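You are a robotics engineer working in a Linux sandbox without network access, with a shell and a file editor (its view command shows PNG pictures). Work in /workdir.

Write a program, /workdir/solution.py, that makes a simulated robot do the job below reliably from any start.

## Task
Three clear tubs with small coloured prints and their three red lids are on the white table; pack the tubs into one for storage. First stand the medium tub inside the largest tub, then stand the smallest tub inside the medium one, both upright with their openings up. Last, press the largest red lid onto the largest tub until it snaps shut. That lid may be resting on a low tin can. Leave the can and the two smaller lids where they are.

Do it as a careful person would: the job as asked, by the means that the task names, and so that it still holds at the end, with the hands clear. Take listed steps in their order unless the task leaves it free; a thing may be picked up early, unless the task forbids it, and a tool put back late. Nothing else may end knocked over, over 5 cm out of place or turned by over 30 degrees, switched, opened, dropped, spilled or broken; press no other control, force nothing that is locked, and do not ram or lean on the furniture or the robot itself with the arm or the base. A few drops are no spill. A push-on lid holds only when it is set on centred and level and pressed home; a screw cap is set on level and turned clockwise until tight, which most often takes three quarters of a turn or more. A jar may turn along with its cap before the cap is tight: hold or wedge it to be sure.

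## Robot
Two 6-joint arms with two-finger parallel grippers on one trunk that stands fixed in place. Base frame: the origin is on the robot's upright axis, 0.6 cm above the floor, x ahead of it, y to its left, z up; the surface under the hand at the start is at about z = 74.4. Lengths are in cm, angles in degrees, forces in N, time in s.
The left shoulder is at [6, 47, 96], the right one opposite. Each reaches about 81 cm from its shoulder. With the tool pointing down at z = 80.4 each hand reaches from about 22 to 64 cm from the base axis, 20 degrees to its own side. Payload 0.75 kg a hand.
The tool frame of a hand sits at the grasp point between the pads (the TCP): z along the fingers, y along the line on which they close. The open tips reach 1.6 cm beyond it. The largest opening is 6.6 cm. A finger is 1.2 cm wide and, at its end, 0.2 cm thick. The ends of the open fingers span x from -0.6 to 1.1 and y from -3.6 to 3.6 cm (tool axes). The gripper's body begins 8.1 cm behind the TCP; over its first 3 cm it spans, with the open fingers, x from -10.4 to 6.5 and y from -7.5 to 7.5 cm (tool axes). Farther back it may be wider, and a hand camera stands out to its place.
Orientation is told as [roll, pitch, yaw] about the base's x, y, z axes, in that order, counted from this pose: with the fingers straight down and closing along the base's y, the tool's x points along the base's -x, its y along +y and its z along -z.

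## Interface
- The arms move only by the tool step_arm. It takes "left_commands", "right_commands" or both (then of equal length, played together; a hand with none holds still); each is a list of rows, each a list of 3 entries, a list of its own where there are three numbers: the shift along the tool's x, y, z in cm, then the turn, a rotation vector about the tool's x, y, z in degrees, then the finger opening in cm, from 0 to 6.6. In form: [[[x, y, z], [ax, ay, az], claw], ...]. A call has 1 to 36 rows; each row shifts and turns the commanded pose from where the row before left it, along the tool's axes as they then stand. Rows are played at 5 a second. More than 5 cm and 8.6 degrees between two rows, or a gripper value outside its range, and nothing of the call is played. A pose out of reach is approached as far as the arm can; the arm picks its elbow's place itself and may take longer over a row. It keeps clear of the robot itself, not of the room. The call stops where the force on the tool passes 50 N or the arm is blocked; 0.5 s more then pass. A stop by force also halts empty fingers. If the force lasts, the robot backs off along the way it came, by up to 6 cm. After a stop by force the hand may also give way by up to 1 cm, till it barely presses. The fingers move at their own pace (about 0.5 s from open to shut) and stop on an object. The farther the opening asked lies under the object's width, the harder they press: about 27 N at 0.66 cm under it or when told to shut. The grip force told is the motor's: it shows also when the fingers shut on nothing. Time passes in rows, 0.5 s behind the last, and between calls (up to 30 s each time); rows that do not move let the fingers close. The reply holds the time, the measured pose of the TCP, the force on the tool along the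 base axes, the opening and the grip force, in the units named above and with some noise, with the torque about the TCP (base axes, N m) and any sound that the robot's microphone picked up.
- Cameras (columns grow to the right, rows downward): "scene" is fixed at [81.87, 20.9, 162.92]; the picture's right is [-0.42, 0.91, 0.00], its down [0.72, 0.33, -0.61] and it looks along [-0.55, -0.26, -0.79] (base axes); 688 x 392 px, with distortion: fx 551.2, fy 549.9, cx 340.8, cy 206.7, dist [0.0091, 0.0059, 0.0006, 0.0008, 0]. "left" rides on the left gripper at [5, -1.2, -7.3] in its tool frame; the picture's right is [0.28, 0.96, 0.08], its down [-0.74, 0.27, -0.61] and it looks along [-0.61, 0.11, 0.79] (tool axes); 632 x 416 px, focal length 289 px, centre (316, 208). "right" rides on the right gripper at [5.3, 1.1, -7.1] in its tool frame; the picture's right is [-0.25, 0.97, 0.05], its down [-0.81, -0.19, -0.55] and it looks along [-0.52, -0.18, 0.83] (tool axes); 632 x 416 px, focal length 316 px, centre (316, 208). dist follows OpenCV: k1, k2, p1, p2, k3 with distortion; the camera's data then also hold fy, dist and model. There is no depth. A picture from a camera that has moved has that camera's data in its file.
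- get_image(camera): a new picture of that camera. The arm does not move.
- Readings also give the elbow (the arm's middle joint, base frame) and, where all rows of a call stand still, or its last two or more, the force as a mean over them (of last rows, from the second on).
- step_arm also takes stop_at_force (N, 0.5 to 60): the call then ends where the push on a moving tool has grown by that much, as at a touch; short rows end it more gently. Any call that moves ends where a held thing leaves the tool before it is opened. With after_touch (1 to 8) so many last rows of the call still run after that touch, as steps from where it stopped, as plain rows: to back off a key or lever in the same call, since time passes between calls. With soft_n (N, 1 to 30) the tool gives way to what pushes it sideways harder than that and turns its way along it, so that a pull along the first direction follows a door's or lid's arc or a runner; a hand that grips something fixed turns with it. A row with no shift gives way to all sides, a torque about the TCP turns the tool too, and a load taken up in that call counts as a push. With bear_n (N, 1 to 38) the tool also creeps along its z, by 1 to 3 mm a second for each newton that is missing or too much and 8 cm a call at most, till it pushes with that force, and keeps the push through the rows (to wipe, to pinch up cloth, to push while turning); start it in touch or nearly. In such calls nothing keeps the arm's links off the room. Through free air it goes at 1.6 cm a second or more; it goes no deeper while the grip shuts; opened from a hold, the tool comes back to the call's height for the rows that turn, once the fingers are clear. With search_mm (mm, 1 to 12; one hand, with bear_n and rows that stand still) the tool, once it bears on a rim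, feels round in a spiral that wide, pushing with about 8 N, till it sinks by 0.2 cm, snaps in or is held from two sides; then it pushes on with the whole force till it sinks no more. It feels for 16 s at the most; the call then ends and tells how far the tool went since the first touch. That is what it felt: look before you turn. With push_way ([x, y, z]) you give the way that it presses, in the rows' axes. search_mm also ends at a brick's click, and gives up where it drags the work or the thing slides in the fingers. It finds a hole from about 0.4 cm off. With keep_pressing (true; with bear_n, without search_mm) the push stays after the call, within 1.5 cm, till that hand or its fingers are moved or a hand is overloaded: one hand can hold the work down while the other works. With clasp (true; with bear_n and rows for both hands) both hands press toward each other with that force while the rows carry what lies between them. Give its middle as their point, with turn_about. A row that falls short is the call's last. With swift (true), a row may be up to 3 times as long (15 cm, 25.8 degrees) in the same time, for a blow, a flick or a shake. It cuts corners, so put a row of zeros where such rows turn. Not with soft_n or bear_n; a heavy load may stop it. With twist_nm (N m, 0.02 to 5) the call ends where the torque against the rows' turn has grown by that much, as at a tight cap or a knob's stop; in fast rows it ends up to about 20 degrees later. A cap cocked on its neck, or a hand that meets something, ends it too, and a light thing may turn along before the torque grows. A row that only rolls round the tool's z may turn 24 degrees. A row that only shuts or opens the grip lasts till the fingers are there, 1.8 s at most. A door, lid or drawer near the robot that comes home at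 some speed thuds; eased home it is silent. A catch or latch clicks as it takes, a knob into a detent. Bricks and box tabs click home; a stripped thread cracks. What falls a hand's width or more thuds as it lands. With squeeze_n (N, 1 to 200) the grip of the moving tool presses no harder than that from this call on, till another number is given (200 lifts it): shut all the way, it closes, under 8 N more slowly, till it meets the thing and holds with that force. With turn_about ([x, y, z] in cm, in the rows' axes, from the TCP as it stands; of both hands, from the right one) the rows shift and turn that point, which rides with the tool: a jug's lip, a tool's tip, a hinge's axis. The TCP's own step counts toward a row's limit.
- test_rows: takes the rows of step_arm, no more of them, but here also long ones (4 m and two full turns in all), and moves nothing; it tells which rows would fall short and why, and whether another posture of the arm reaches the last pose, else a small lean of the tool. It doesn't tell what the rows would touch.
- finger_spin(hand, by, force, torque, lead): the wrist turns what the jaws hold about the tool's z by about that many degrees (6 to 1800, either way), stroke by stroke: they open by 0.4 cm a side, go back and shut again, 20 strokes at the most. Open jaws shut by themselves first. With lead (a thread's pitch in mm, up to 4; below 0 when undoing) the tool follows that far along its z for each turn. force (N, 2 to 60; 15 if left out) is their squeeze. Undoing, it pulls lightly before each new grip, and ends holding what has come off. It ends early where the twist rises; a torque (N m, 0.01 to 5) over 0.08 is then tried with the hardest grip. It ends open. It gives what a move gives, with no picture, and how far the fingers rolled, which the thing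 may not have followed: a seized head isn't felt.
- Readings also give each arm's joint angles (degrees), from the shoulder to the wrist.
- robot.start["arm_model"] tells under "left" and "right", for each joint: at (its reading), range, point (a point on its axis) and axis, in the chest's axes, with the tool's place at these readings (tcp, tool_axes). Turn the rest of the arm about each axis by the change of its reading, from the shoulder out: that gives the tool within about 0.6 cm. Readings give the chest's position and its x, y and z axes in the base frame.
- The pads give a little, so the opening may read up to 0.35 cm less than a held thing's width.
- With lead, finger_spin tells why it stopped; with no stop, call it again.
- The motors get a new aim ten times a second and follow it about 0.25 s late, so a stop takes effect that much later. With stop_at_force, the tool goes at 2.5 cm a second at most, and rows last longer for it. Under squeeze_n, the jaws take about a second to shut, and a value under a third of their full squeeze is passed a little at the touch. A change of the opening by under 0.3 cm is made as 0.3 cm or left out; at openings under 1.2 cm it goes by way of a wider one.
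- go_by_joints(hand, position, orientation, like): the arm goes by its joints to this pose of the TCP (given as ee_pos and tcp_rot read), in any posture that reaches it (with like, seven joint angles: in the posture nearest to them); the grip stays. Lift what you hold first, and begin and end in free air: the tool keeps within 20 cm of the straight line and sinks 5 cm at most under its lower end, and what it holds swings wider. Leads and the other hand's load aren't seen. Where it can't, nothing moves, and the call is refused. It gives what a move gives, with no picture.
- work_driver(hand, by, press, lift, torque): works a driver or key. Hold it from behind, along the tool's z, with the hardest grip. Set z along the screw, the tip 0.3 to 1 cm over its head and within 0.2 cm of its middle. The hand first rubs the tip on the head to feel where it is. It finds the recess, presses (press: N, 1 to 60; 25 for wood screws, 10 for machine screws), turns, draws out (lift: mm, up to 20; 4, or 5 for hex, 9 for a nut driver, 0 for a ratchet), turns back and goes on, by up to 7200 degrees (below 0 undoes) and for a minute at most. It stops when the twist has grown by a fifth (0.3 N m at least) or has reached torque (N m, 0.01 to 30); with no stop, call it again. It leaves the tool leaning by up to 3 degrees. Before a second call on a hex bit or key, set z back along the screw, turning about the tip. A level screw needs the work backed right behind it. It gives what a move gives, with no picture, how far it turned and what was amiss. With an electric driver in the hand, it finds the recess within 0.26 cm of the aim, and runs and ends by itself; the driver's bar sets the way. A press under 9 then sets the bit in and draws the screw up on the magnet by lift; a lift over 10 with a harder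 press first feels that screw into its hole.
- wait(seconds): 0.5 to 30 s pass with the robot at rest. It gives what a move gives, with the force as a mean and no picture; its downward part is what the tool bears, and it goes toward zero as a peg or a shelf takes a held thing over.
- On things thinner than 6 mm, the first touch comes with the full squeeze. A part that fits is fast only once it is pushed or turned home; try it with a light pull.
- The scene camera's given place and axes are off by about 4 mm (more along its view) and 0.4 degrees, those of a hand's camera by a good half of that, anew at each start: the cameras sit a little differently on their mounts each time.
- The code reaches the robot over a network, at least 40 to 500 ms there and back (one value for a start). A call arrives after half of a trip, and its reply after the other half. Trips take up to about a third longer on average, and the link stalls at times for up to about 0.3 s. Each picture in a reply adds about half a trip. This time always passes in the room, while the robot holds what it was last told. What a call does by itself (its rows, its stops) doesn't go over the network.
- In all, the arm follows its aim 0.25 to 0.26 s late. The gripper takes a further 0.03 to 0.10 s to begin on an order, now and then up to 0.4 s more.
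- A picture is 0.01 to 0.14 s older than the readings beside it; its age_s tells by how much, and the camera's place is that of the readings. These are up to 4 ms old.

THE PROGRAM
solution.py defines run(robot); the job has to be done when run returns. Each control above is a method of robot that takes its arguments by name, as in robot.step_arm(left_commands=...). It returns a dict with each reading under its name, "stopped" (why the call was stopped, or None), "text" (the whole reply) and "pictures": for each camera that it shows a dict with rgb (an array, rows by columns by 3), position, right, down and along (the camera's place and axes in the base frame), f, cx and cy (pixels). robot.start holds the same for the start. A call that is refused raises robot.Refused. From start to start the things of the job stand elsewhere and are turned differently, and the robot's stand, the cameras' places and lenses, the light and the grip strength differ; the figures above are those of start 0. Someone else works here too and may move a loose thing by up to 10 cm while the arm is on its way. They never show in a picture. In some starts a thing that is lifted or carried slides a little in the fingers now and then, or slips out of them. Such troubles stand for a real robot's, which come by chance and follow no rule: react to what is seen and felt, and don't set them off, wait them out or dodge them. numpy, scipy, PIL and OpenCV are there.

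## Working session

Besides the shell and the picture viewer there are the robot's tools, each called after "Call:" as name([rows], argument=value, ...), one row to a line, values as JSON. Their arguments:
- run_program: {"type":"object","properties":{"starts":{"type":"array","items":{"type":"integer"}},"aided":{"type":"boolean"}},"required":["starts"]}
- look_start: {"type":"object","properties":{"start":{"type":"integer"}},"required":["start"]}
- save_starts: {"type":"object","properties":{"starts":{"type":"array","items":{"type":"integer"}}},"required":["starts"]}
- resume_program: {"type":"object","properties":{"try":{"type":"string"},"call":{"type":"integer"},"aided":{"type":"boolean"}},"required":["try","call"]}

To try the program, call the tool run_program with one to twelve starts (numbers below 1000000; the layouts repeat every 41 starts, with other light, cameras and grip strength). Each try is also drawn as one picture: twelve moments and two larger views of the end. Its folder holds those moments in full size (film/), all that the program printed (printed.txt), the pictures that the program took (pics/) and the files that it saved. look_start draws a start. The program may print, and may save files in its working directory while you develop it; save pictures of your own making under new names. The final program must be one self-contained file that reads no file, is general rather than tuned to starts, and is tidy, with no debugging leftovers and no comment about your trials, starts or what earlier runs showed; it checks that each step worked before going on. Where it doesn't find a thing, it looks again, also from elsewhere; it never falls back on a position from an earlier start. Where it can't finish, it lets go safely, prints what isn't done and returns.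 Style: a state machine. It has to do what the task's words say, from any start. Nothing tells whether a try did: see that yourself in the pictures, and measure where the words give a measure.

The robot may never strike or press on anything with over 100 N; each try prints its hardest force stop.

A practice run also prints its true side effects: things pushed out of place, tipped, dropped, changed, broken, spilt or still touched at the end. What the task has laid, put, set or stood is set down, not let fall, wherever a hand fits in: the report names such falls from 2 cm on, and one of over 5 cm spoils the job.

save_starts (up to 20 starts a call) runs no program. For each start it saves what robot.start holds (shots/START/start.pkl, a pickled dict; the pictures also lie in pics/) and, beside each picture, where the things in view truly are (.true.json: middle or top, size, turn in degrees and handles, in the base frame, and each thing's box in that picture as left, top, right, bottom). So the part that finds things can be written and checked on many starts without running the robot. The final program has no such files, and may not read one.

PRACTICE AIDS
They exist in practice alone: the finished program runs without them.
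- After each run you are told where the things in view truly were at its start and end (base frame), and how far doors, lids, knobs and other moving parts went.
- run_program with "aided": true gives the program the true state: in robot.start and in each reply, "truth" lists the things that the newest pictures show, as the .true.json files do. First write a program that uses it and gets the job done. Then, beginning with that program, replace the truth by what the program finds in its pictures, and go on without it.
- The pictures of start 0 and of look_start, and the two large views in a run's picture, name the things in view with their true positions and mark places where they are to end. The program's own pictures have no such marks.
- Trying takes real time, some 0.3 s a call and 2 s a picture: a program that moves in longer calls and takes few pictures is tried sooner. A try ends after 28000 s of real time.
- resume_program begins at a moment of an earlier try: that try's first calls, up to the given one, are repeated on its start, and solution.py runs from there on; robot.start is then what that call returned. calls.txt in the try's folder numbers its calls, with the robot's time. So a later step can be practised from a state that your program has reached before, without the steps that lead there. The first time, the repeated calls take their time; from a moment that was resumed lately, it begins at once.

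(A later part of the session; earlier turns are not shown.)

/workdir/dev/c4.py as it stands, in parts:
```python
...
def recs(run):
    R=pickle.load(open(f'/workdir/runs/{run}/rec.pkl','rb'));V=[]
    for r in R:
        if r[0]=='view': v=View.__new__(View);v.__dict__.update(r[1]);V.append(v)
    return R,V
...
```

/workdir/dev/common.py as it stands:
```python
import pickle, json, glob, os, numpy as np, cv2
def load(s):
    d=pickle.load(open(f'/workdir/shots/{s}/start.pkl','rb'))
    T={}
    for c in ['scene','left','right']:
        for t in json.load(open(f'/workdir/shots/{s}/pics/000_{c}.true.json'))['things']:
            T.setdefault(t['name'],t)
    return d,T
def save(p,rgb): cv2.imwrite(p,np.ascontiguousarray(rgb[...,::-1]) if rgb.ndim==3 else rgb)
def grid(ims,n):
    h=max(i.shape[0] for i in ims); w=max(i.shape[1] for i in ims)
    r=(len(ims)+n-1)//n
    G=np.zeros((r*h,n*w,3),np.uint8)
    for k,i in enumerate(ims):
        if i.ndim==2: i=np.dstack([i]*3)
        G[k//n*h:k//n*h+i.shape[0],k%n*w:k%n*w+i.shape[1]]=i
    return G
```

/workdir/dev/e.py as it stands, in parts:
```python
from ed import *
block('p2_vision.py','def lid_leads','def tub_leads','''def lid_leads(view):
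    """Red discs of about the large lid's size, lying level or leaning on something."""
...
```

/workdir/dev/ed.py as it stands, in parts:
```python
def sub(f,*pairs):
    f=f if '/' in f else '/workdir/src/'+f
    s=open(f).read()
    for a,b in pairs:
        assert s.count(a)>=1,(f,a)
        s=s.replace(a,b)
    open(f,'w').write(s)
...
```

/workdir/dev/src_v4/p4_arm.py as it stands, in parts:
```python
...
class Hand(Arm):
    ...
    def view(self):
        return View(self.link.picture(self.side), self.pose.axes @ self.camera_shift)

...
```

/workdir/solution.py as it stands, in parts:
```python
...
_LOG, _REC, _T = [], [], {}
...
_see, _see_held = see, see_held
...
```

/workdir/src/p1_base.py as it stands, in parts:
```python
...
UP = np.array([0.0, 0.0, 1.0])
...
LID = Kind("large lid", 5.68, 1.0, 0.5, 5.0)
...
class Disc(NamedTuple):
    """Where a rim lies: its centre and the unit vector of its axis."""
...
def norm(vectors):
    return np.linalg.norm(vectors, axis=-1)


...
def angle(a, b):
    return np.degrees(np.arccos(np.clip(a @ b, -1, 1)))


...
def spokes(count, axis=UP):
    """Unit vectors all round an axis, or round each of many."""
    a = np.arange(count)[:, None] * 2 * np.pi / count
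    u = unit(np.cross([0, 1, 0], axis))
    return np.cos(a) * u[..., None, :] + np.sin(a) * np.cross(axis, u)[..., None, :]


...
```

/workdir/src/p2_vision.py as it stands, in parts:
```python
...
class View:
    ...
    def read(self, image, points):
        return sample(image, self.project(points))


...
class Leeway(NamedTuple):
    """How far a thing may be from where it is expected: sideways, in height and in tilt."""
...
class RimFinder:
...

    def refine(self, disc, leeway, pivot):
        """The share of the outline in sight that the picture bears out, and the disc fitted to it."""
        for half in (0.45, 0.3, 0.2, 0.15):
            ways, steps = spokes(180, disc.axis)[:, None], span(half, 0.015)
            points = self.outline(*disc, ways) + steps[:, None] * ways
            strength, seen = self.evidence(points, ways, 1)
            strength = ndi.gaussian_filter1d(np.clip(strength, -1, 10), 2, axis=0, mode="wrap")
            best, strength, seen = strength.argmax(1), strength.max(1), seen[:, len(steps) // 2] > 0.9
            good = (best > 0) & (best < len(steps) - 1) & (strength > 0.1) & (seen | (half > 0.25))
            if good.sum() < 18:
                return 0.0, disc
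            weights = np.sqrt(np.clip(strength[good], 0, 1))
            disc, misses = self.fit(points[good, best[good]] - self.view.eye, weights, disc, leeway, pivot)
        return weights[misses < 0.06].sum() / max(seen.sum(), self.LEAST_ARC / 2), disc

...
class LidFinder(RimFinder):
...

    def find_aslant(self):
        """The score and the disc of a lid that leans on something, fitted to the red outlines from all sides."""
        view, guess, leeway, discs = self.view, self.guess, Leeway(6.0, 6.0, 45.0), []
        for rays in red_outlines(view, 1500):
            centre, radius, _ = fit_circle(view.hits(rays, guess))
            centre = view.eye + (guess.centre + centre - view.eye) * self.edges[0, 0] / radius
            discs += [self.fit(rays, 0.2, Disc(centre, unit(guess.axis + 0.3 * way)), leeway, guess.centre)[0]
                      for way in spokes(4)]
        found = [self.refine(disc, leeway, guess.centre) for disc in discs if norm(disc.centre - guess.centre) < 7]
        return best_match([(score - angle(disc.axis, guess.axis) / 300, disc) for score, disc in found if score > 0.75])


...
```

View /workdir/dev/t.png

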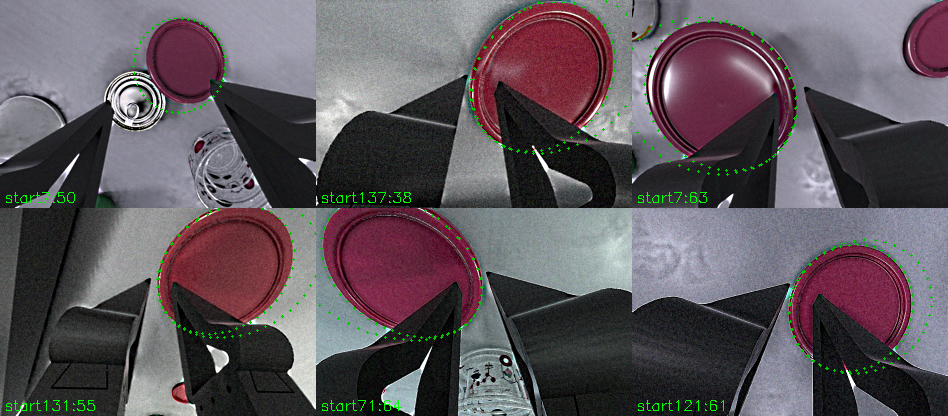

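```bash
cd /workdir/dev; python3 - <<'EOF'
from ed import *
sub('p2_vision.py',('''    def find_aslant(self):''','''    def refine(self, disc, leeway, pivot):
        """As for a rim, but a disc loses by as much of its face as is plainly not red."""
        score, disc = super().refine(disc, leeway, pivot)
        return score - 1.5 * self.view.read(self.clear, disc.centre + 0.85 * LID.radius * spokes(48, disc.axis)).mean(), disc

    def find_aslant(self):'''))
EOF
cd ..; sh dev/mk.sh 'PATIENCE=20'; cd dev; cat > rl.py <<'EOF'
from c4 import *
import glob,solution as S
from multiprocessing import Pool
def one(f):
    run=f.split('/')[-2];R,V=recs(run);o=[];n=0
    for r in R:
        if r[0]=='see' and r[2]=='large lid':
            n+=1
            if r[4] and r[4][2]==10: continue
            d=S._see(V[r[1]],LID,Disc(*r[3]),Leeway(*r[4])) if r[4] else S._see_held(V[r[1]],LID,Disc(*r[3]),r[5])
            if (d is None)!=(r[6] is None) or d is not None and norm(d.centre-r[6][0])>0.15:
                o.append((run,r[1],r[4],r[6] and r[6][0].round(1),d and (d.centre.round(1),round(angle(d.axis,UP))),r[7].get('large lid',{}).get('centre')))
    return n,o
if __name__=='__main__':
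    cv2.setNumThreads(1)
    res=Pool(2).map(one,sorted(glob.glob('/workdir/runs/03[78]_*/rec.pkl')+glob.glob('/workdir/runs/040_*/rec.pkl')))
    print(sum(n for n,_ in res))
    for n,o in res:
        for x in o: print(*x)
EOF
OMP_NUM_THREADS=1 timeout 550 python3 rl.py
```

```text
403
037_start120 44 (4.5, 4.5, 8.0, True) [44.6 13.1 80.7] None [45.6, 11.1, 79.3]
037_start120 49 (4.5, 4.5, 8.0, True) [44.8 13.1 80.7] None [45.6, 11.1, 79.3]
037_start120 50 (1.8, 0.9, 4.0, True) [44.5 12.8 80.7] None [45.6, 11.1, 79.3]
037_start120 51 (1.0, 0.4, 2.0, False) [44.4 12.6 80.7] None [45.6, 11.1, 79.3]
037_start120 57 (4.5, 4.5, 8.0, True) [44.1 14.  80.7] None [45.1, 12.1, 79.3]
037_start120 62 (4.5, 4.5, 8.0, True) [43.8 14.2 80.7] None [45.1, 12.1, 79.3]
037_start120 63 (1.8, 0.9, 4.0, True) [43.7 13.8 80.6] None [45.1, 12.1, 79.3]
037_start120 64 (1.0, 0.4, 2.0, False) [43.5 13.6 80.6] None [45.1, 12.1, 79.3]
037_start120 65 None [42.7 14.6 85.5] None [44.3, 13.2, 84.2]
037_start120 66 None [45.5 -2.9 85.9] None [47.0, -4.6, 85.2]
037_start120 67 None [ 43.2 -10.   85.3] None [44.5, -11.8, 84.8]
037_start120 72 (1.2, 0.8, 6.0, False) [ 42.4 -11.7  82.6] None [43.8, -13.4, 82.3]
037_start120 73 (0.3, 0.25, 1.5, False) [ 42.4 -11.6  82.6] None [43.8, -13.4, 82.3]
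037_start120 73 (0.3, 0.25, 1.5, False) [ 42.4 -11.6  82.6] None [43.8, -13.4, 82.3]
037_start120 75 (4.5, 4.5, 8.0, True) [ 44.2 -11.7  83.1] None [43.8, -13.4, 82.3]
037_start120 76 (1.8, 0.9, 4.0, True) [ 43.9 -12.   82.9] None [43.8, -13.4, 82.3]
037_start121 41 (4.5, 4.5, 8.0, True) [57.6 29.7 80.2] None [57.3, 28.5, 79.5]
037_start121 42 (1.8, 0.9, 4.0, True) [57.9 29.8 80.2] None [57.3, 28.5, 79.5]
037_start121 43 (1.0, 0.4, 2.0, False) [58.2 29.7 80.2] None [57.3, 28.5, 79.5]
037_start121 44 None [58.8 28.4 87.5] None [58.2, 27.4, 87.0]
037_start121 45 None [48.6 -7.3 87.4] None [47.8, -8.1, 87.6]
037_start121 46 None [52.7 -1.  85. ] None [51.9, -1.8, 85.0]
037_start121 51 (1.2, 0.8, 6.0, False) [53.5  0.8 82.5] None [52.7, 0.0, 82.5]
037_start121 52 (0.3, 0.25, 1.5, False) [53.4  0.8 82.4] None [52.7, 0.0, 82.5]
037_start121 52 (0.3, 0.25, 1.5, False) [53.4  0.8 82.4] None [52.7, 0.0, 82.5]
037_start121 54 (4.5, 4.5, 8.0, True) [52.8  1.1 81.9] None [52.7, 0.0, 82.5]
037_start121 55 (4.5, 4.5, 8.0, True) [53.   1.3 82.4] None [52.7, 0.0, 82.5]
037_start121 56 (1.8, 0.9, 4.0, True) [53.2  1.1 82.4] None [52.7, 0.0, 82.5]
037_start121 57 (1.0, 0.4, 2.0, False) [53.3  0.8 82.4] None [52.7, 0.0, 82.5]
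037_start121 58 None [54.   0.6 87.7] None [53.3, -0.2, 87.8]
037_start121 59 None [42.1 33.  87.6] None [41.4, 31.8, 86.9]
037_start121 60 (1.2, 0.8, 6.0, False) [42.3 33.  77. ] None [41.3, 31.7, 76.0]
037_start121 61 (0.3, 0.25, 1.5, False) [42.3 33.  76.9] None [41.3, 31.7, 76.0]
037_start121 61 (0.3, 0.25, 1.5, False) [42.3 33.  76.9] None [41.3, 31.7, 76.0]
037_start121 66 (4.5, 4.5, 8.0, True) [40.6 30.7 76.9] None [41.3, 31.7, 76.0]
037_start121 67 (1.8, 0.9, 4.0, True) [41.1 30.8 77.1] (array([41.9, 31.9, 77.6]), 3) [41.3, 31.7, 76.0]
037_start121 68 (1.0, 0.4, 2.0, False) [41.3 30.8 77.2] None [41.3, 31.7, 76.0]
037_start121 69 None [40.1 30.5 87.7] None [40.2, 31.0, 86.6]
037_start121 70 None [45.4 -4.  87.6] None [45.2, -4.5, 87.6]
037_start121 71 None [52.1 -0.6 84.8] None [51.9, -1.0, 84.8]
037_start121 76 (1.2, 0.8, 6.0, False) [53.6  0.4 82.5] None [53.4, 0.0, 82.5]
037_start121 77 (0.3, 0.25, 1.5, False) [53.5  0.4 82.5] None [53.4, 0.0, 82.5]
037_start121 77 (0.3, 0.25, 1.5, False) [53.5  0.4 82.5] None [53.4, 0.0, 82.5]
037_start121 79 (4.5, 4.5, 8.0, True) [53.6  1.2 81.9] None [53.4, 0.0, 82.5]
037_start121 80 (1.8, 0.9, 4.0, True) [53.6  0.9 82.3] None [53.4, 0.0, 82.5]
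037_start122 36 (4.5, 4.5, 8.0, True) [43.4 23.1 79.3] None [43.3, 22.0, 78.8]
037_start122 37 (1.8, 0.9, 4.0, True) [43.4 23.  79.1] None [43.3, 22.0, 78.8]
037_start122 38 (1.0, 0.4, 2.0, False) [43.6 22.9 79.1] None [43.3, 22.0, 78.8]
037_start122 39 None [44.6 21.8 84.7] None [44.4, 21.1, 84.4]
037_start122 40 None [46.8 -2.2 84.7] None [46.6, -3.0, 84.6]
037_start122 41 None [44.4  4.8 84.6] None [44.1, 4.1, 84.4]
037_start122 46 (1.2, 0.8, 6.0, False) [44.2  6.4 82.1] None [43.9, 5.6, 81.9]
037_start122 47 (0.3, 0.25, 1.5, False) [44.2  6.5 82.1] None [43.9, 5.6, 81.9]
037_start122 47 (0.3, 0.25, 1.5, False) [44.2  6.5 82.1] None [43.9, 5.6, 81.9]
037_start122 49 (4.5, 4.5, 8.0, True) [43.7  6.3 82.2] None [43.9, 5.6, 81.9]
037_start122 50 (1.8, 0.9, 4.0, True) [43.9  6.3 82.4] None [43.9, 5.6, 81.9]
037_start123 32 (4.5, 4.5, 8.0, True) [40.8 25.4 78.7] None [40.4, 25.3, 78.3]
037_start123 33 (1.8, 0.9, 4.0, True) [40.8 25.3 78.8] None [40.4, 25.3, 78.3]
037_start123 34 (1.0, 0.4, 2.0, False) [40.9 25.3 78.8] None [40.4, 25.3, 78.3]
037_start123 35 None [40.4 26.5 85.2] None [40.0, 26.5, 84.7]
037_start123 36 None [33.3  9.  84.9] None [32.9, 9.2, 84.5]
037_start123 37 (1.2, 0.8, 6.0, False) [33.   9.1 75.2] None [32.6, 9.3, 74.8]
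037_start123 38 (0.3, 0.25, 1.5, False) [33.   9.1 75.2] None [32.6, 9.3, 74.8]
037_start123 38 (0.3, 0.25, 1.5, False) [33.   9.1 75.2] None [32.6, 9.3, 74.8]
037_start123 43 (4.5, 4.5, 8.0, True) [32.4  9.6 75.5] None [32.6, 9.3, 74.8]
037_start123 44 (1.8, 0.9, 4.0, True) [32.4  9.6 75.5] None [32.6, 9.3, 74.8]
037_start123 45 (1.0, 0.4, 2.0, False) [32.4  9.6 75.4] None [32.6, 9.3, 74.8]
037_start123 46 None [33.3 10.3 85.1] None [33.4, 10.1, 84.5]
037_start123 47 None [ 56.9 -17.4  85. ] None [56.9, -17.5, 84.4]
037_start123 48 None [ 53.1 -10.1  84.4] None [53.0, -10.3, 83.9]
037_start123 53 (1.2, 0.8, 6.0, False) [51.7 -8.9 82.1] None [51.7, -9.1, 81.3]
037_start123 54 (0.3, 0.25, 1.5, False) [51.8 -8.9 81.9] None [51.7, -9.1, 81.3]
037_start123 54 (0.3, 0.25, 1.5, False) [51.8 -8.9 81.9] None [51.7, -9.1, 81.3]
037_start123 56 (4.5, 4.5, 8.0, True) [51.7 -8.8 82. ] None [51.7, -9.1, 81.3]
037_start123 57 (1.8, 0.9, 4.0, True) [51.7 -8.9 81.9] None [51.7, -9.1, 81.3]
037_start124 36 (4.5, 4.5, 8.0, True) [46.3 24.8 79. ] None [46.9, 24.1, 79.0]
037_start124 37 (1.8, 0.9, 4.0, True) [46.6 25.2 79.2] None [46.9, 24.1, 79.0]
037_start124 38 (1.0, 0.4, 2.0, False) [46.9 25.3 79.4] None [46.9, 24.1, 79.0]
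037_start124 39 None [47.3 24.3 85.8] None [47.3, 23.2, 85.5]
037_start124 40 None [52.9 -8.  85.8] None [52.4, -8.6, 84.9]
037_start124 41 None [57.1 -1.4 85.4] None [56.7, -2.0, 84.5]
037_start124 46 (1.2, 0.8, 6.0, False) [57.9  0.2 83.1] None [57.4, -0.5, 82.2]
037_start124 47 (0.3, 0.25, 1.5, False) [57.9  0.1 83.2] None [57.4, -0.5, 82.2]
037_start124 47 (0.3, 0.25, 1.5, False) [57.9  0.1 83.2] None [57.4, -0.5, 82.2]
037_start124 49 (4.5, 4.5, 8.0, True) [57.7  0.1 82.9] None [57.4, -0.5, 82.2]
037_start124 50 (1.8, 0.9, 4.0, True) [57.6 -0.1 83. ] None [57.4, -0.5, 82.2]
037_start125 43 (4.5, 4.5, 8.0, True) [52.7 21.2 79.5] None [53.0, 21.8, 79.0]
037_start125 44 (1.8, 0.9, 4.0, True) [52.6 21.2 79.4] None [53.0, 21.8, 79.0]
037_start125 45 (1.0, 0.4, 2.0, False) [52.5 21.1 79.4] None [53.0, 21.8, 79.0]
037_start125 46 None [53.3 19.9 86.2] None [53.7, 20.6, 85.7]
037_start125 47 None [50.  -6.8 86.2] None [50.5, -6.5, 85.5]
037_start125 48 None [54.1 -0.3 85.2] None [54.7, 0.1, 84.4]
037_start125 53 (1.2, 0.8, 6.0, False) [55.   1.3 82.7] None [55.5, 1.6, 82.0]
037_start125 54 (0.3, 0.25, 1.5, False) [55.   1.3 82.7] None [55.5, 1.6, 82.0]
037_start125 54 (0.3, 0.25, 1.5, False) [55.   1.3 82.7] None [55.5, 1.6, 82.0]
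037_start125 56 (4.5, 4.5, 8.0, True) [55.5  1.3 82.9] None [55.5, 1.6, 82.0]
037_start125 57 (1.8, 0.9, 4.0, True) [55.5  1.3 82.8] None [55.5, 1.6, 82.0]
037_start126 36 (4.5, 4.5, 8.0, True) [39.9 33.4 78.6] None [39.6, 32.8, 78.0]
037_start126 37 (1.8, 0.9, 4.0, True) [39.8 33.1 78.6] None [39.6, 32.8, 78.0]
037_start126 38 (1.0, 0.4, 2.0, False) [39.6 33.  78.7] None [39.6, 32.8, 78.0]
037_start126 39 None [39.7 34.3 84.6] None [39.7, 34.2, 83.9]
037_start126 40 None [43.2 25.4 84.3] None [43.2, 25.3, 83.6]
037_start126 41 None [41.5 17.5 84. ] None [41.6, 17.3, 83.5]
037_start126 46 (1.2, 0.8, 6.0, False) [41.1 15.8 81.6] None [41.2, 15.7, 81.0]
037_start126 47 (0.3, 0.25, 1.5, False) [41.1 15.8 81.6] None [41.2, 15.7, 81.0]
037_start126 47 (0.3, 0.25, 1.5, False) [41.1 15.8 81.6] None [41.2, 15.7, 81.0]
037_start126 49 (4.5, 4.5, 8.0, True) [41.6 16.  81.5] None [41.2, 15.7, 81.0]
037_start126 50 (1.8, 0.9, 4.0, True) [41.4 15.9 81.5] None [41.2, 15.7, 81.0]
037_start127 36 (4.5, 4.5, 8.0, True) [23.7 42.8 79. ] None [24.3, 42.8, 78.5]
037_start127 37 (1.8, 0.9, 4.0, True) [23.8 42.7 79.2] None [24.3, 42.8, 78.5]
037_start127 38 (1.0, 0.4, 2.0, False) [23.8 42.6 79.3] None [24.3, 42.8, 78.5]
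037_start127 44 (4.5, 4.5, 8.0, True) [23.8 43.5 79. ] None [24.3, 43.3, 78.5]
037_start127 45 (1.8, 0.9, 4.0, True) [23.8 43.5 79.1] None [24.3, 43.3, 78.5]
037_start127 46 (1.0, 0.4, 2.0, False) [23.8 43.5 79.2] None [24.3, 43.3, 78.5]
037_start127 47 None [26.5 44.7 85.3] None [26.9, 44.7, 84.5]
037_start127 48 None [36.  55.9 85.5] None [36.3, 56.3, 84.8]
037_start127 49 None [42.2 50.8 84.8] None [42.4, 51.1, 84.1]
037_start127 54 (1.2, 0.8, 6.0, False) [43.1 49.2 82.4] None [43.4, 49.6, 81.6]
037_start127 55 (0.3, 0.25, 1.5, False) [43.1 49.2 82.4] None [43.4, 49.6, 81.6]
037_start127 55 (0.3, 0.25, 1.5, False) [43.1 49.2 82.4] None [43.4, 49.6, 81.6]
037_start127 57 (4.5, 4.5, 8.0, True) [43.1 49.6 82. ] None [43.4, 49.6, 81.6]
037_start127 58 (1.8, 0.9, 4.0, True) [43.2 49.5 82.1] None [43.4, 49.6, 81.6]
037_start128 44 (4.5, 4.5, 8.0, True) [ 53.  -22.9  80.2] None [52.6, -22.6, 79.7]
037_start128 49 (4.5, 4.5, 8.0, True) [ 53.1 -23.1  80.2] None [52.6, -22.6, 79.7]
037_start128 50 (1.8, 0.9, 4.0, True) [ 53.1 -22.6  80.3] None [52.6, -22.6, 79.7]
037_start128 51 (1.0, 0.4, 2.0, False) [ 53.  -22.2  80.4] None [52.6, -22.6, 79.7]
037_start128 52 None [ 54.4 -21.9  86. ] None [54.0, -22.4, 85.4]
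037_start128 53 None [ 51.9 -60.8  86.2] None [51.6, -60.8, 85.3]
037_start128 54 None [ 51.5 -52.8  85.6] None [51.1, -52.7, 85.4]
037_start128 59 (1.2, 0.8, 6.0, False) [ 50.6 -51.4  83.8] None [50.2, -51.3, 83.0]
037_start128 60 (0.3, 0.25, 1.5, False) [ 50.6 -51.5  83.8] None [50.1, -51.3, 83.0]
037_start128 60 (0.3, 0.25, 1.5, False) [ 50.6 -51.5  83.8] None [50.1, -51.3, 83.0]
037_start128 62 (4.5, 4.5, 8.0, True) [ 50.  -51.8  83.4] None [50.1, -51.3, 83.0]
037_start128 63 (1.8, 0.9, 4.0, True) [ 50.  -51.6  83.5] None [50.1, -51.3, 83.0]
037_start128 65 (4.5, 4.5, 8.0, True) [ 49.5 -51.7  83.4] None [49.7, -51.2, 83.0]
037_start128 66 (1.8, 0.9, 4.0, True) [ 49.6 -51.5  83.5] None [49.7, -51.2, 83.0]
037_start128 68 (4.5, 4.5, 8.0, True) [ 48.7 -52.4  83.5] None [48.8, -51.9, 83.0]
037_start128 69 (1.8, 0.9, 4.0, True) [ 48.7 -52.2  83.5] None [48.8, -51.9, 83.0]
037_start128 71 (4.5, 4.5, 8.0, True) [ 48.4 -52.3  83.5] None [48.4, -51.8, 83.0]
037_start128 72 (1.8, 0.9, 4.0, True) [ 48.6 -52.1  83.7] None [48.4, -51.8, 83.0]
037_start128 73 (1.0, 0.4, 2.0, False) [ 48.8 -52.   83.8] None [48.4, -51.8, 83.0]
037_start128 74 None [ 48.8 -51.8  86.2] None [48.3, -51.7, 85.4]
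037_start128 75 None [ 18.1 -86.9  86.1] None [18.3, -86.8, 85.3]
037_start128 76 (1.2, 0.8, 6.0, False) [ 17.8 -87.1  77. ] None [17.7, -87.0, 76.2]
037_start128 77 (0.3, 0.25, 1.5, False) [ 17.7 -87.1  77.1] None [17.7, -87.0, 76.2]
037_start128 77 (0.3, 0.25, 1.5, False) [ 17.7 -87.1  77.1] None [17.7, -87.0, 76.2]
037_start128 82 (4.5, 4.5, 8.0, True) [ 17.1 -86.8  76.9] None [17.7, -87.0, 76.2]
037_start128 83 (1.8, 0.9, 4.0, True) [ 17.5 -87.   77. ] None [17.7, -87.0, 76.2]
037_start128 84 (1.0, 0.4, 2.0, False) [ 17.7 -87.1  77.1] None [17.7, -87.0, 76.2]
037_start128 90 (4.5, 4.5, 8.0, True) [ 16.1 -87.3  76.9] None [16.7, -87.3, 76.2]
037_start128 95 (4.5, 4.5, 8.0, True) [ 16.1 -87.2  76.8] None [16.7, -87.3, 76.2]
037_start128 96 (1.8, 0.9, 4.0, True) [ 16.4 -87.3  77. ] None [16.7, -87.3, 76.2]
037_start128 97 (1.0, 0.4, 2.0, False) [ 16.7 -87.5  77. ] None [16.7, -87.3, 76.2]
037_start128 98 None [ 15.2 -87.9  86.1] None [15.4, -87.8, 85.3]
037_start128 99 None [ 50.5 -61.4  85.5] None [50.1, -61.4, 84.5]
037_start128 100 None [ 50.3 -53.2  85.8] None [49.9, -53.0, 84.9]
037_start128 105 (4.5, 4.5, 8.0, True) [ 49.2 -51.7  83.2] None [49.4, -51.7, 82.9]
037_start128 106 (4.5, 4.5, 8.0, True) [ 49.4 -52.2  83.5] None [49.4, -51.7, 82.9]
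037_start128 107 (1.8, 0.9, 4.0, True) [ 49.6 -52.1  83.6] None [49.4, -51.7, 82.9]
037_start128 108 (1.0, 0.4, 2.0, False) [ 49.8 -51.9  83.7] None [49.4, -51.7, 82.9]
037_start129 44 (4.5, 4.5, 8.0, True) [41.6 18.9 78.3] None [42.7, 18.4, 78.8]
037_start129 45 (1.8, 0.9, 4.0, True) [41.7 19.1 78.4] None [42.7, 18.4, 78.8]
037_start129 46 (1.0, 0.4, 2.0, False) [42.1 19.4 78.5] None [42.7, 18.4, 78.8]
037_start129 47 None [43.6 19.  85.4] None [44.1, 18.1, 85.8]
037_start129 48 None [ 39.4 -16.   85.2] None [38.7, -16.9, 84.8]
037_start129 49 None [44.3 -9.8 84.6] None [43.7, -10.7, 84.2]
037_start129 54 (1.2, 0.8, 6.0, False) [45.7 -8.6 82.2] None [44.8, -9.5, 81.8]
037_start129 55 (0.3, 0.25, 1.5, False) [45.5 -8.6 82.3] None [44.8, -9.5, 81.8]
037_start129 55 (0.3, 0.25, 1.5, False) [45.5 -8.6 82.3] None [44.8, -9.5, 81.8]
037_start129 57 (4.5, 4.5, 8.0, True) [ 44.6 -10.   82.3] None [44.8, -9.5, 81.8]
037_start129 58 (1.8, 0.9, 4.0, True) [44.7 -9.9 82.3] None [44.8, -9.5, 81.8]
037_start130 43 (4.5, 4.5, 8.0, True) [ 61.5 -73.8  80.8] None [60.8, -73.6, 79.8]
037_start130 48 (4.5, 4.5, 8.0, True) [ 61.3 -73.1  80.5] None [60.8, -73.6, 79.8]
037_start130 49 (1.8, 0.9, 4.0, True) [ 61.3 -73.6  80.7] None [60.8, -73.6, 79.8]
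037_start130 50 (1.0, 0.4, 2.0, False) [ 61.4 -74.   80.8] None [60.8, -73.6, 79.8]
037_start130 51 None [ 61.7 -73.1  85.9] None [61.2, -72.6, 84.9]
037_start130 52 None [ 51.9 -76.   85.6] None [51.5, -75.3, 84.6]
037_start130 53 None [ 48.1 -82.8  86.2] None [47.6, -82.4, 85.3]
037_start130 58 (1.2, 0.8, 6.0, False) [ 47.6 -84.4  84. ] None [47.2, -83.8, 83.0]
037_start130 59 (0.3, 0.25, 1.5, False) [ 47.7 -84.3  84. ] None [47.2, -83.8, 83.0]
037_start130 59 (0.3, 0.25, 1.5, False) [ 47.7 -84.3  84. ] None [47.2, -83.8, 83.0]
037_start130 61 (4.5, 4.5, 8.0, True) [ 47.6 -83.6  83.4] None [47.2, -83.8, 83.0]
037_start130 62 (1.8, 0.9, 4.0, True) [ 47.5 -83.6  83.4] None [47.2, -83.8, 83.0]
037_start130 64 (4.5, 4.5, 8.0, True) [ 47.4 -83.4  83.4] None [47.1, -83.7, 83.0]
037_start130 65 (1.8, 0.9, 4.0, True) [ 47.4 -83.5  83.4] None [47.1, -83.7, 83.0]
037_start7 44 (4.5, 4.5, 8.0, True) [ 61.2 -73.2  80.3] None [60.8, -73.6, 79.8]
037_start7 45 (1.8, 0.9, 4.0, True) [ 61.4 -73.5  80.6] None [60.8, -73.6, 79.8]
037_start7 46 (1.0, 0.4, 2.0, False) [ 61.5 -73.8  80.8] None [60.8, -73.6, 79.8]
037_start7 52 (4.5, 4.5, 8.0, True) [ 60.9 -72.   80.3] None [60.6, -72.5, 79.8]
037_start7 53 (1.8, 0.9, 4.0, True) [ 61.2 -72.4  80.6] None [60.6, -72.5, 79.8]
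037_start7 54 (1.0, 0.4, 2.0, False) [ 61.3 -72.7  80.7] None [60.6, -72.5, 79.8]
037_start7 55 None [ 62.  -71.8  86.3] None [61.4, -71.4, 85.2]
037_start7 56 None [ 51.9 -75.   86.1] None [51.2, -74.6, 85.0]
037_start7 57 None [ 48.4 -82.5  86.3] None [47.8, -82.3, 85.4]
037_start7 62 (1.2, 0.8, 6.0, False) [ 48.3 -84.   83.8] None [47.6, -83.6, 82.8]
037_start7 63 (0.3, 0.25, 1.5, False) [ 48.3 -83.9  83.8] None [47.6, -83.6, 82.8]
037_start7 63 (0.3, 0.25, 1.5, False) [ 48.3 -83.9  83.8] None [47.6, -83.6, 82.8]
037_start7 65 (4.5, 4.5, 8.0, True) [ 47.9 -83.4  83. ] None [47.6, -83.6, 82.8]
037_start7 66 (1.8, 0.9, 4.0, True) [ 47.9 -83.5  83.2] None [47.6, -83.6, 82.8]
038_start128 44 (4.5, 4.5, 8.0, True) [ 53.  -22.9  80.2] None [52.6, -22.6, 79.7]
038_start128 49 (4.5, 4.5, 8.0, True) [ 53.1 -23.1  80.2] None [52.6, -22.6, 79.7]
038_start128 50 (1.8, 0.9, 4.0, True) [ 53.1 -22.6  80.3] None [52.6, -22.6, 79.7]
038_start128 51 (1.0, 0.4, 2.0, False) [ 53.1 -22.3  80.4] None [52.6, -22.6, 79.7]
038_start128 52 None [ 54.5 -22.7  86.2] None [54.0, -23.0, 85.5]
038_start128 53 None [ 51.6 -61.   86. ] None [51.2, -61.0, 85.1]
038_start128 54 None [ 51.4 -52.9  85.7] None [51.0, -52.6, 85.1]
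038_start128 59 (1.2, 0.8, 6.0, False) [ 50.8 -51.4  83.6] None [50.4, -51.3, 82.9]
038_start128 60 (0.3, 0.25, 1.5, False) [ 50.8 -51.5  83.7] None [50.4, -51.3, 82.9]
038_start128 60 (0.3, 0.25, 1.5, False) [ 50.8 -51.5  83.7] None [50.4, -51.3, 82.9]
038_start128 62 (4.5, 4.5, 8.0, True) [ 50.2 -51.8  83.3] None [50.4, -51.3, 82.9]
038_start128 63 (1.8, 0.9, 4.0, True) [ 50.2 -51.6  83.3] None [50.4, -51.3, 82.9]
038_start131 44 (4.5, 4.5, 8.0, True) [48.1 28.9 80.2] None [47.9, 29.6, 79.7]
038_start131 45 (1.8, 0.9, 4.0, True) [48.3 28.7 80.2] None [47.9, 29.6, 79.7]
038_start131 46 (1.0, 0.4, 2.0, False) [48.4 28.6 80.1] None [47.9, 29.6, 79.7]
038_start131 47 None [48.7 30.1 86.3] None [48.2, 30.8, 85.8]
038_start131 48 None [41.7  8.7 86.2] None [41.8, 10.1, 85.5]
038_start131 49 None [35.5  3.7 85.9] None [35.6, 5.1, 85.3]
038_start131 54 (1.2, 0.8, 6.0, False) [33.9  3.1 83.4] None [34.1, 4.7, 82.7]
038_start131 55 (0.3, 0.25, 1.5, False) [34.   3.2 83.4] None [34.1, 4.7, 82.7]
038_start131 55 (0.3, 0.25, 1.5, False) [34.   3.2 83.4] None [34.1, 4.7, 82.7]
038_start131 57 (4.5, 4.5, 8.0, True) [33.9  3.4 83.6] None [34.1, 4.7, 82.7]
038_start131 58 (1.8, 0.9, 4.0, True) [33.8  3.6 83.5] None [34.1, 4.7, 82.7]
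038_start132 36 (4.5, 4.5, 8.0, True) [58.2 80.5 80.3] None [58.1, 80.8, 79.9]
038_start132 37 (1.8, 0.9, 4.0, True) [58.2 80.6 80.4] None [58.1, 80.8, 79.9]
038_start132 38 (1.0, 0.4, 2.0, False) [58.2 80.6 80.5] None [58.1, 80.8, 79.9]
038_start132 44 (4.5, 4.5, 8.0, True) [57.8 81.  80.3] None [57.7, 81.2, 79.9]
038_start132 45 (1.8, 0.9, 4.0, True) [57.8 81.1 80.5] None [57.7, 81.2, 79.9]
038_start132 46 (1.0, 0.4, 2.0, False) [57.9 81.1 80.5] None [57.7, 81.2, 79.9]
038_start132 47 None [57.9 82.5 86.5] None [57.8, 82.7, 86.0]
038_start132 56 (4.5, 4.5, 8.0, True) [64.7 72.5 76.9] None [65.0, 72.4, 76.4]
038_start132 61 (4.5, 4.5, 8.0, True) [64.8 72.5 76.9] None [65.0, 72.4, 76.4]
038_start132 62 (1.8, 0.9, 4.0, True) [64.8 72.3 76.8] None [65.0, 72.4, 76.4]
038_start132 63 (1.0, 0.4, 2.0, False) [64.9 72.3 76.8] None [65.0, 72.4, 76.4]
038_start132 68 (4.5, 4.5, 8.0, True) [64.8 72.5 76.9] None [65.0, 72.4, 76.4]
038_start132 69 (1.8, 0.9, 4.0, True) [64.8 72.4 76.9] None [65.0, 72.4, 76.4]
038_start132 70 (1.0, 0.4, 2.0, False) [65.  72.3 76.8] None [65.0, 72.4, 76.4]
038_start132 76 (4.5, 4.5, 8.0, True) [64.7 71.9 77. ] (array([65. , 72. , 80.7]), 2) [65.0, 71.8, 76.4]
038_start132 81 (4.5, 4.5, 8.0, True) [64.8 71.9 76.9] None [65.0, 71.8, 76.4]
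038_start132 82 (1.8, 0.9, 4.0, True) [64.8 71.8 76.8] None [65.0, 71.8, 76.4]
038_start132 83 (1.0, 0.4, 2.0, False) [64.9 71.7 76.8] None [65.0, 71.8, 76.4]
038_start132 84 None [66.1 71.2 86.4] None [66.2, 71.3, 85.9]
038_start132 85 None [68.1 55.2 86.4] None [68.2, 55.2, 85.8]
038_start132 86 None [61.1 57.7 85.9] None [61.1, 57.8, 85.3]
038_start132 91 (1.2, 0.8, 6.0, False) [59.5 58.6 83.4] None [59.6, 58.6, 82.9]
038_start132 92 (0.3, 0.25, 1.5, False) [59.5 58.6 83.4] None [59.6, 58.6, 82.9]
038_start132 92 (0.3, 0.25, 1.5, False) [59.5 58.6 83.4] None [59.6, 58.6, 82.9]
038_start132 94 (4.5, 4.5, 8.0, True) [59.5 58.6 83.5] None [59.6, 58.6, 82.9]
038_start132 95 (1.8, 0.9, 4.0, True) [59.5 58.5 83.5] None [59.6, 58.6, 82.9]
038_start133 44 (4.5, 4.5, 8.0, True) [39.6 16.9 79.2] None [40.1, 18.7, 78.6]
038_start133 45 (1.8, 0.9, 4.0, True) [39.3 16.8 79.4] None [40.1, 18.7, 78.6]
038_start133 46 (1.0, 0.4, 2.0, False) [39.1 16.9 79.3] None [40.1, 18.7, 78.6]
038_start133 47 None [39.7 15.8 84.7] None [40.6, 17.4, 83.9]
038_start133 48 None [ 39.9 -11.7  84.6] None [40.9, -10.5, 83.4]
038_start133 49 None [42.7 -4.8 85. ] None [43.8, -3.5, 83.8]
038_start133 54 (1.2, 0.8, 6.0, False) [43.5 -3.  82.8] None [44.4, -1.8, 81.6]
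038_start133 55 (0.3, 0.25, 1.5, False) [43.6 -3.  82.7] None [44.4, -1.8, 81.6]
038_start133 55 (0.3, 0.25, 1.5, False) [43.6 -3.  82.7] None [44.4, -1.8, 81.6]
038_start133 57 (4.5, 4.5, 8.0, True) [44.2 -1.7 81.8] None [44.4, -1.8, 81.6]
038_start133 58 (1.8, 0.9, 4.0, True) [44.4 -1.9 81.9] None [44.4, -1.8, 81.6]
038_start134 36 (4.5, 4.5, 8.0, True) [56.8 11.8 78. ] None [57.1, 11.6, 78.3]
038_start134 37 (1.8, 0.9, 4.0, True) [56.6 11.5 77.9] None [57.1, 11.6, 78.3]
038_start134 38 (1.0, 0.4, 2.0, False) [56.5 11.2 77.8] None [57.1, 11.6, 78.3]
038_start134 39 None [55.6 10.2 84.7] None [56.1, 10.7, 85.1]
038_start134 40 None [34.6 -6.5 85. ] None [35.1, -6.2, 85.3]
038_start134 41 None [41.7 -3.8 83.4] None [42.4, -3.3, 83.6]
038_start134 46 (1.2, 0.8, 6.0, False) [43.3 -2.9 81. ] None [43.9, -2.4, 81.3]
038_start134 47 (0.3, 0.25, 1.5, False) [43.4 -2.7 80.9] None [43.9, -2.4, 81.3]
038_start134 47 (0.3, 0.25, 1.5, False) [43.4 -2.7 80.9] None [43.9, -2.4, 81.3]
038_start134 49 (4.5, 4.5, 8.0, True) [44.1 -3.  81.2] None [43.9, -2.4, 81.3]
038_start134 50 (1.8, 0.9, 4.0, True) [44.1 -3.1 81.5] None [43.9, -2.4, 81.3]
038_start135 43 (4.5, 4.5, 8.0, True) [39.4 24.  80. ] None [39.1, 25.1, 79.1]
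038_start135 48 (4.5, 4.5, 8.0, True) [39.6 24.  80. ] None [39.1, 25.1, 79.1]
038_start135 49 (1.8, 0.9, 4.0, True) [39.2 23.7 79.9] None [39.1, 25.1, 79.1]
038_start135 50 (1.0, 0.4, 2.0, False) [39.1 23.5 79.9] None [39.1, 25.1, 79.1]
038_start135 51 None [40.3 22.8 86.1] None [40.3, 24.2, 85.3]
038_start136 44 (4.5, 4.5, 8.0, True) [38.9 28.7 79.7] None [38.5, 28.2, 78.8]
038_start136 45 (1.8, 0.9, 4.0, True) [38.9 28.9 79.8] None [38.5, 28.2, 78.8]
038_start136 46 (1.0, 0.4, 2.0, False) [38.9 29.  79.9] None [38.5, 28.2, 78.8]
038_start136 47 None [40.  28.6 85.5] None [39.8, 27.9, 84.4]
038_start136 48 None [ 37.7 -15.5  85.2] None [37.1, -15.6, 84.6]
038_start136 49 None [ 43.2 -10.1  84.8] None [42.7, -10.1, 84.1]
038_start136 54 (1.2, 0.8, 6.0, False) [44.1 -8.8 82.4] None [43.6, -8.8, 81.8]
038_start136 55 (0.3, 0.25, 1.5, False) [44.1 -8.8 82.4] None [43.6, -8.8, 81.8]
038_start136 55 (0.3, 0.25, 1.5, False) [44.1 -8.8 82.4] None [43.6, -8.8, 81.8]
038_start136 57 (4.5, 4.5, 8.0, True) [44.3 -9.2 82.2] None [43.6, -8.8, 81.8]
038_start136 58 (1.8, 0.9, 4.0, True) [44.  -9.  82.3] None [43.6, -8.8, 81.8]
038_start137 32 (4.5, 4.5, 8.0, True) [52.2 15.2 79.2] None [52.4, 14.9, 78.7]
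038_start137 33 (1.8, 0.9, 4.0, True) [52.2 15.1 79.1] None [52.4, 14.9, 78.7]
038_start137 34 (1.0, 0.4, 2.0, False) [52.2 14.9 79.2] None [52.4, 14.9, 78.7]
038_start137 35 None [53.4 14.1 85. ] None [53.5, 14.1, 84.5]
038_start137 36 None [32.9 -0.1 84.8] None [33.1, -0.3, 84.4]
038_start137 37 (1.2, 0.8, 6.0, False) [33.4 -0.2 75.8] None [33.4, -0.3, 75.2]
038_start137 38 (0.3, 0.25, 1.5, False) [33.4 -0.1 75.8] None [33.4, -0.3, 75.2]
038_start137 38 (0.3, 0.25, 1.5, False) [33.4 -0.1 75.8] None [33.4, -0.3, 75.2]
038_start137 43 (4.5, 4.5, 8.0, True) [32.7 -1.1 75.6] None [33.4, -0.3, 75.2]
038_start137 44 (1.8, 0.9, 4.0, True) [33.  -0.9 75.8] None [33.4, -0.3, 75.2]
038_start137 45 (1.0, 0.4, 2.0, False) [33.1 -0.6 76. ] (array([34.1, -1.4, 75.9]), 3) [33.4, -0.3, 75.2]
038_start137 46 None [32.  -0.3 85. ] None [32.1, 0.1, 84.3]
038_start137 47 None [46.9 -1.3 84.9] None [46.8, -1.0, 84.4]
038_start137 48 None [53.  -6.2 84.6] None [52.9, -6.0, 84.2]
038_start137 53 (1.2, 0.8, 6.0, False) [54.4 -6.9 82.1] None [54.4, -6.7, 81.7]
038_start137 54 (0.3, 0.25, 1.5, False) [54.3 -6.9 82.1] None [54.4, -6.7, 81.7]
038_start137 54 (0.3, 0.25, 1.5, False) [54.3 -6.9 82.1] None [54.4, -6.7, 81.7]
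038_start137 56 (4.5, 4.5, 8.0, True) [54.4 -7.7 81.6] None [54.4, -6.7, 81.7]
038_start137 57 (1.8, 0.9, 4.0, True) [54.4 -7.4 81.9] None [54.4, -6.7, 81.7]
038_start138 36 (4.5, 4.5, 8.0, True) [38.1 31.9 79.2] None [38.2, 31.9, 78.8]
038_start138 37 (1.8, 0.9, 4.0, True) [38.6 31.8 79.4] None [38.2, 31.9, 78.8]
038_start138 38 (1.0, 0.4, 2.0, False) [38.8 31.7 79.5] None [38.2, 31.9, 78.8]
038_start138 39 None [39.7 32.6 84.7] None [39.1, 32.8, 84.1]
038_start138 40 None [55.3 15.5 85.4] None [55.0, 16.0, 84.7]
038_start138 41 None [50.   9.7 84.9] None [49.7, 9.9, 84.2]
038_start138 46 (1.2, 0.8, 6.0, False) [48.6  8.6 82.5] None [48.3, 9.0, 81.8]
038_start138 47 (0.3, 0.25, 1.5, False) [48.7  8.7 82.5] None [48.3, 9.0, 81.8]
038_start138 47 (0.3, 0.25, 1.5, False) [48.7  8.7 82.5] None [48.3, 9.0, 81.8]
038_start138 49 (4.5, 4.5, 8.0, True) [48.4  9.1 82.3] None [48.3, 9.0, 81.8]
038_start138 50 (1.8, 0.9, 4.0, True) [48.5  9.1 82.4] None [48.3, 9.0, 81.8]
038_start139 56 (4.5, 4.5, 8.0, True) [56.1 12.2 80.2] None [56.1, 12.0, 79.7]
038_start139 57 (1.8, 0.9, 4.0, True) [55.9 12.  80.1] None [56.1, 12.0, 79.7]
038_start139 58 (1.0, 0.4, 2.0, False) [55.7 11.7 80. ] None [56.1, 12.0, 79.7]
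038_start139 59 None [55.6 10.2 86.4] None [56.0, 10.5, 86.0]
038_start139 60 None [44.9  0.1 86.2] None [45.3, 0.3, 85.9]
038_start139 61 (1.2, 0.8, 6.0, False) [44.9 -0.1 76.5] None [45.5, 0.3, 76.2]
038_start139 62 (0.3, 0.25, 1.5, False) [45.  -0.  76.5] None [45.5, 0.3, 76.2]
038_start139 62 (0.3, 0.25, 1.5, False) [45.  -0.  76.5] None [45.5, 0.3, 76.2]
038_start139 67 (4.5, 4.5, 8.0, True) [45.4  0.2 76.8] None [45.5, 0.3, 76.2]
038_start139 68 (1.8, 0.9, 4.0, True) [45.4  0.3 76.8] (array([46.2, -0.6, 77.2]), 1) [45.5, 0.3, 76.2]
038_start139 69 (1.0, 0.4, 2.0, False) [45.4  0.4 76.8] None [45.5, 0.3, 76.2]
038_start139 70 None [44.3  1.1 86.1] None [44.3, 0.9, 85.4]
038_start139 71 None [55.3 -4.3 86.1] None [55.2, -4.3, 85.5]
038_start139 72 None [61.  -8.8 85.8] None [61.0, -8.9, 85.1]
038_start139 77 (1.2, 0.8, 6.0, False) [62.2 -9.8 83.3] None [62.1, -9.9, 82.7]
038_start139 78 (0.3, 0.25, 1.5, False) [62.1 -9.8 83.3] None [62.1, -9.9, 82.7]
038_start139 78 (0.3, 0.25, 1.5, False) [62.1 -9.8 83.3] None [62.1, -9.9, 82.7]
038_start139 80 (4.5, 4.5, 8.0, True) [ 62.2 -10.   83.2] None [62.1, -9.9, 82.7]
038_start139 81 (1.8, 0.9, 4.0, True) [62.1 -9.9 83.2] None [62.1, -9.9, 82.7]
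038_start140 43 (4.5, 4.5, 8.0, True) [53.7 24.9 78.9] None [54.2, 25.9, 78.6]
038_start140 44 (1.8, 0.9, 4.0, True) [53.6 25.1 79. ] None [54.2, 25.9, 78.6]
038_start140 45 (1.0, 0.4, 2.0, False) [53.6 25.3 79. ] None [54.2, 25.9, 78.6]
038_start140 46 None [54.6 24.5 85.9] None [55.1, 25.0, 85.5]
038_start140 47 None [61.5  2.6 85.6] None [61.9, 2.9, 84.5]
038_start140 48 None [63.5 10.3 85. ] None [64.0, 10.8, 84.0]
038_start140 53 (1.2, 0.8, 6.0, False) [64.2 11.8 82.7] None [64.5, 12.1, 81.6]
038_start140 54 (0.3, 0.25, 1.5, False) [64.3 11.7 82.8] None [64.5, 12.1, 81.6]
038_start140 54 (0.3, 0.25, 1.5, False) [64.3 11.7 82.8] None [64.5, 12.1, 81.6]
038_start140 56 (4.5, 4.5, 8.0, True) [64.8 12.1 82.9] None [64.5, 12.1, 81.6]
038_start140 57 (1.8, 0.9, 4.0, True) [64.7 12.  82.8] None [64.5, 12.1, 81.6]
038_start141 36 (4.5, 4.5, 8.0, True) [39.1 33.6 79.4] None [40.0, 31.6, 79.5]
038_start141 37 (1.8, 0.9, 4.0, True) [39.4 33.5 79.5] None [40.0, 31.6, 79.5]
038_start141 38 (1.0, 0.4, 2.0, False) [40.  33.5 79.6] None [40.0, 31.6, 79.5]
038_start141 39 None [40.8 32.4 86.3] None [40.9, 30.8, 86.5]
038_start141 40 None [48.2 -1.8 86.2] None [47.8, -3.4, 86.4]
038_start141 41 None [47.   5.6 84.8] None [46.7, 4.0, 84.9]
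038_start141 46 (1.2, 0.8, 6.0, False) [46.7  7.3 82.6] None [46.2, 5.5, 82.6]
038_start141 47 (0.3, 0.25, 1.5, False) [46.6  7.4 82.5] None [46.2, 5.5, 82.6]
038_start141 47 (0.3, 0.25, 1.5, False) [46.6  7.4 82.5] None [46.2, 5.5, 82.6]
038_start141 49 (4.5, 4.5, 8.0, True) [45.6  6.1 83. ] None [46.2, 5.5, 82.6]
038_start141 50 (1.8, 0.9, 4.0, True) [45.8  6.3 83.2] None [46.2, 5.5, 82.6]
040_start135 13 (4.5, 4.5, 8.0, True, 0.5) [54.8 12.  82.5] (array([56.4, 11. , 82.3]), 1) [57.3, 4.5, 79.1]
040_start135 18 (4.5, 4.5, 8.0, True, 0.5) [57.   7.7 82.8] None [57.3, 4.5, 79.1]
040_start135 32 (4.5, 4.5, 8.0, True, 0.5) [57.2  3.6 79.8] None [57.3, 4.5, 79.1]
040_start135 37 (4.5, 4.5, 8.0, True, 0.5) [57.5  3.8 79.8] None [57.3, 4.5, 79.1]
040_start135 38 (1.8, 0.9, 4.0, True, 0.4) [57.1  3.6 79.8] None [57.3, 4.5, 79.1]
040_start135 39 (1.0, 0.4, 2.0, False, 0.35) [56.9  3.4 79.9] None [57.3, 4.5, 79.1]
040_start135 40 None [57.9  3.6 86. ] None [58.4, 4.6, 85.1]
040_start135 41 None [68.4 16.9 85.6] None [69.1, 17.5, 85.3]
040_start135 42 None [61.6 13.9 84.4] None [62.3, 14.4, 84.2]
040_start135 47 (1.2, 0.8, 6.0, False, 0.5) [59.9 13.1 82.2] None [60.8, 13.8, 82.1]
040_start135 48 (0.3, 0.25, 1.5, False, 0.5) [60.  13.2 82.3] None [60.8, 13.8, 82.1]
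040_start135 48 (0.3, 0.25, 1.5, False, 0.5) [60.  13.2 82.3] None [60.8, 13.8, 82.1]
040_start135 50 (4.5, 4.5, 8.0, True, 0.5) [61.1 12.8 83.4] None [60.8, 13.8, 82.1]
040_start135 51 (1.8, 0.9, 4.0, True, 0.4) [61.  13.  83.2] None [60.8, 13.8, 82.1]
```

```bash
cd /workdir/dev; cat ld.py | head -20; cat > d1.py <<'EOF'
from c4 import *
import solution as S
R,V=recs('038_start141')
r=[r for r in R if r[0]=='see' and r[2]=='large lid'][0]
print('same LID object:',LID is S.LID)
for k in (LID,S.LID):
    S._LOG.clear(); print(S._see(V[r[1]],k,Disc(*r[3]),Leeway(*r[4])),S._LOG[-1])
EOF
python3 d1.py 2>&1 | head
```

```text
import sys,glob,time
from common import *
np.set_printoptions(precision=2,suppress=True,linewidth=200)
VERB=[False]
def trace(*a,record=None):
    if VERB[0]: print(*[round(float(x),2) if isinstance(x,(float,np.floating)) else x for x in a])
for f in sorted(glob.glob('/workdir/src/p*.py')): exec(compile(open(f).read(),f,'exec'))
NAME={LARGE:'large printed tub',MEDIUM:'medium printed tub',SMALL:'small printed tub',LID:'large lid'}
LAY=pickle.load(open('/workdir/dev/lay.pkl','rb'))
def true_top(T,k):
    t=T[NAME[k]];return np.r_[t['centre'][:2],t['centre'][2]-t['size'][2]/2+k.height]
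same LID object: False
None    found 0.33
Disc(centre=array([39.12, 33.55, 79.44]), axis=array([ 0.06, -0.03,  1.  ]))    found 0.99
```

```bash
cd /workdir/dev; sed -i 's/import glob,solution as S/import glob/; s/S\._see_held/see_held/; s/S\._see(/see(/' rl.py; OMP_NUM_THREADS=1 timeout 550 python3 rl.py | head -15
```

```text
403
037_start128 54 None [ 51.5 -52.8  85.6] (array([ 51.4, -52.9,  86. ]), 5) [51.1, -52.7, 85.4]
040_start135 13 (4.5, 4.5, 8.0, True, 0.5) [54.8 12.  82.5] None [57.3, 4.5, 79.1]
040_start135 18 (4.5, 4.5, 8.0, True, 0.5) [57.   7.7 82.8] None [57.3, 4.5, 79.1]
```

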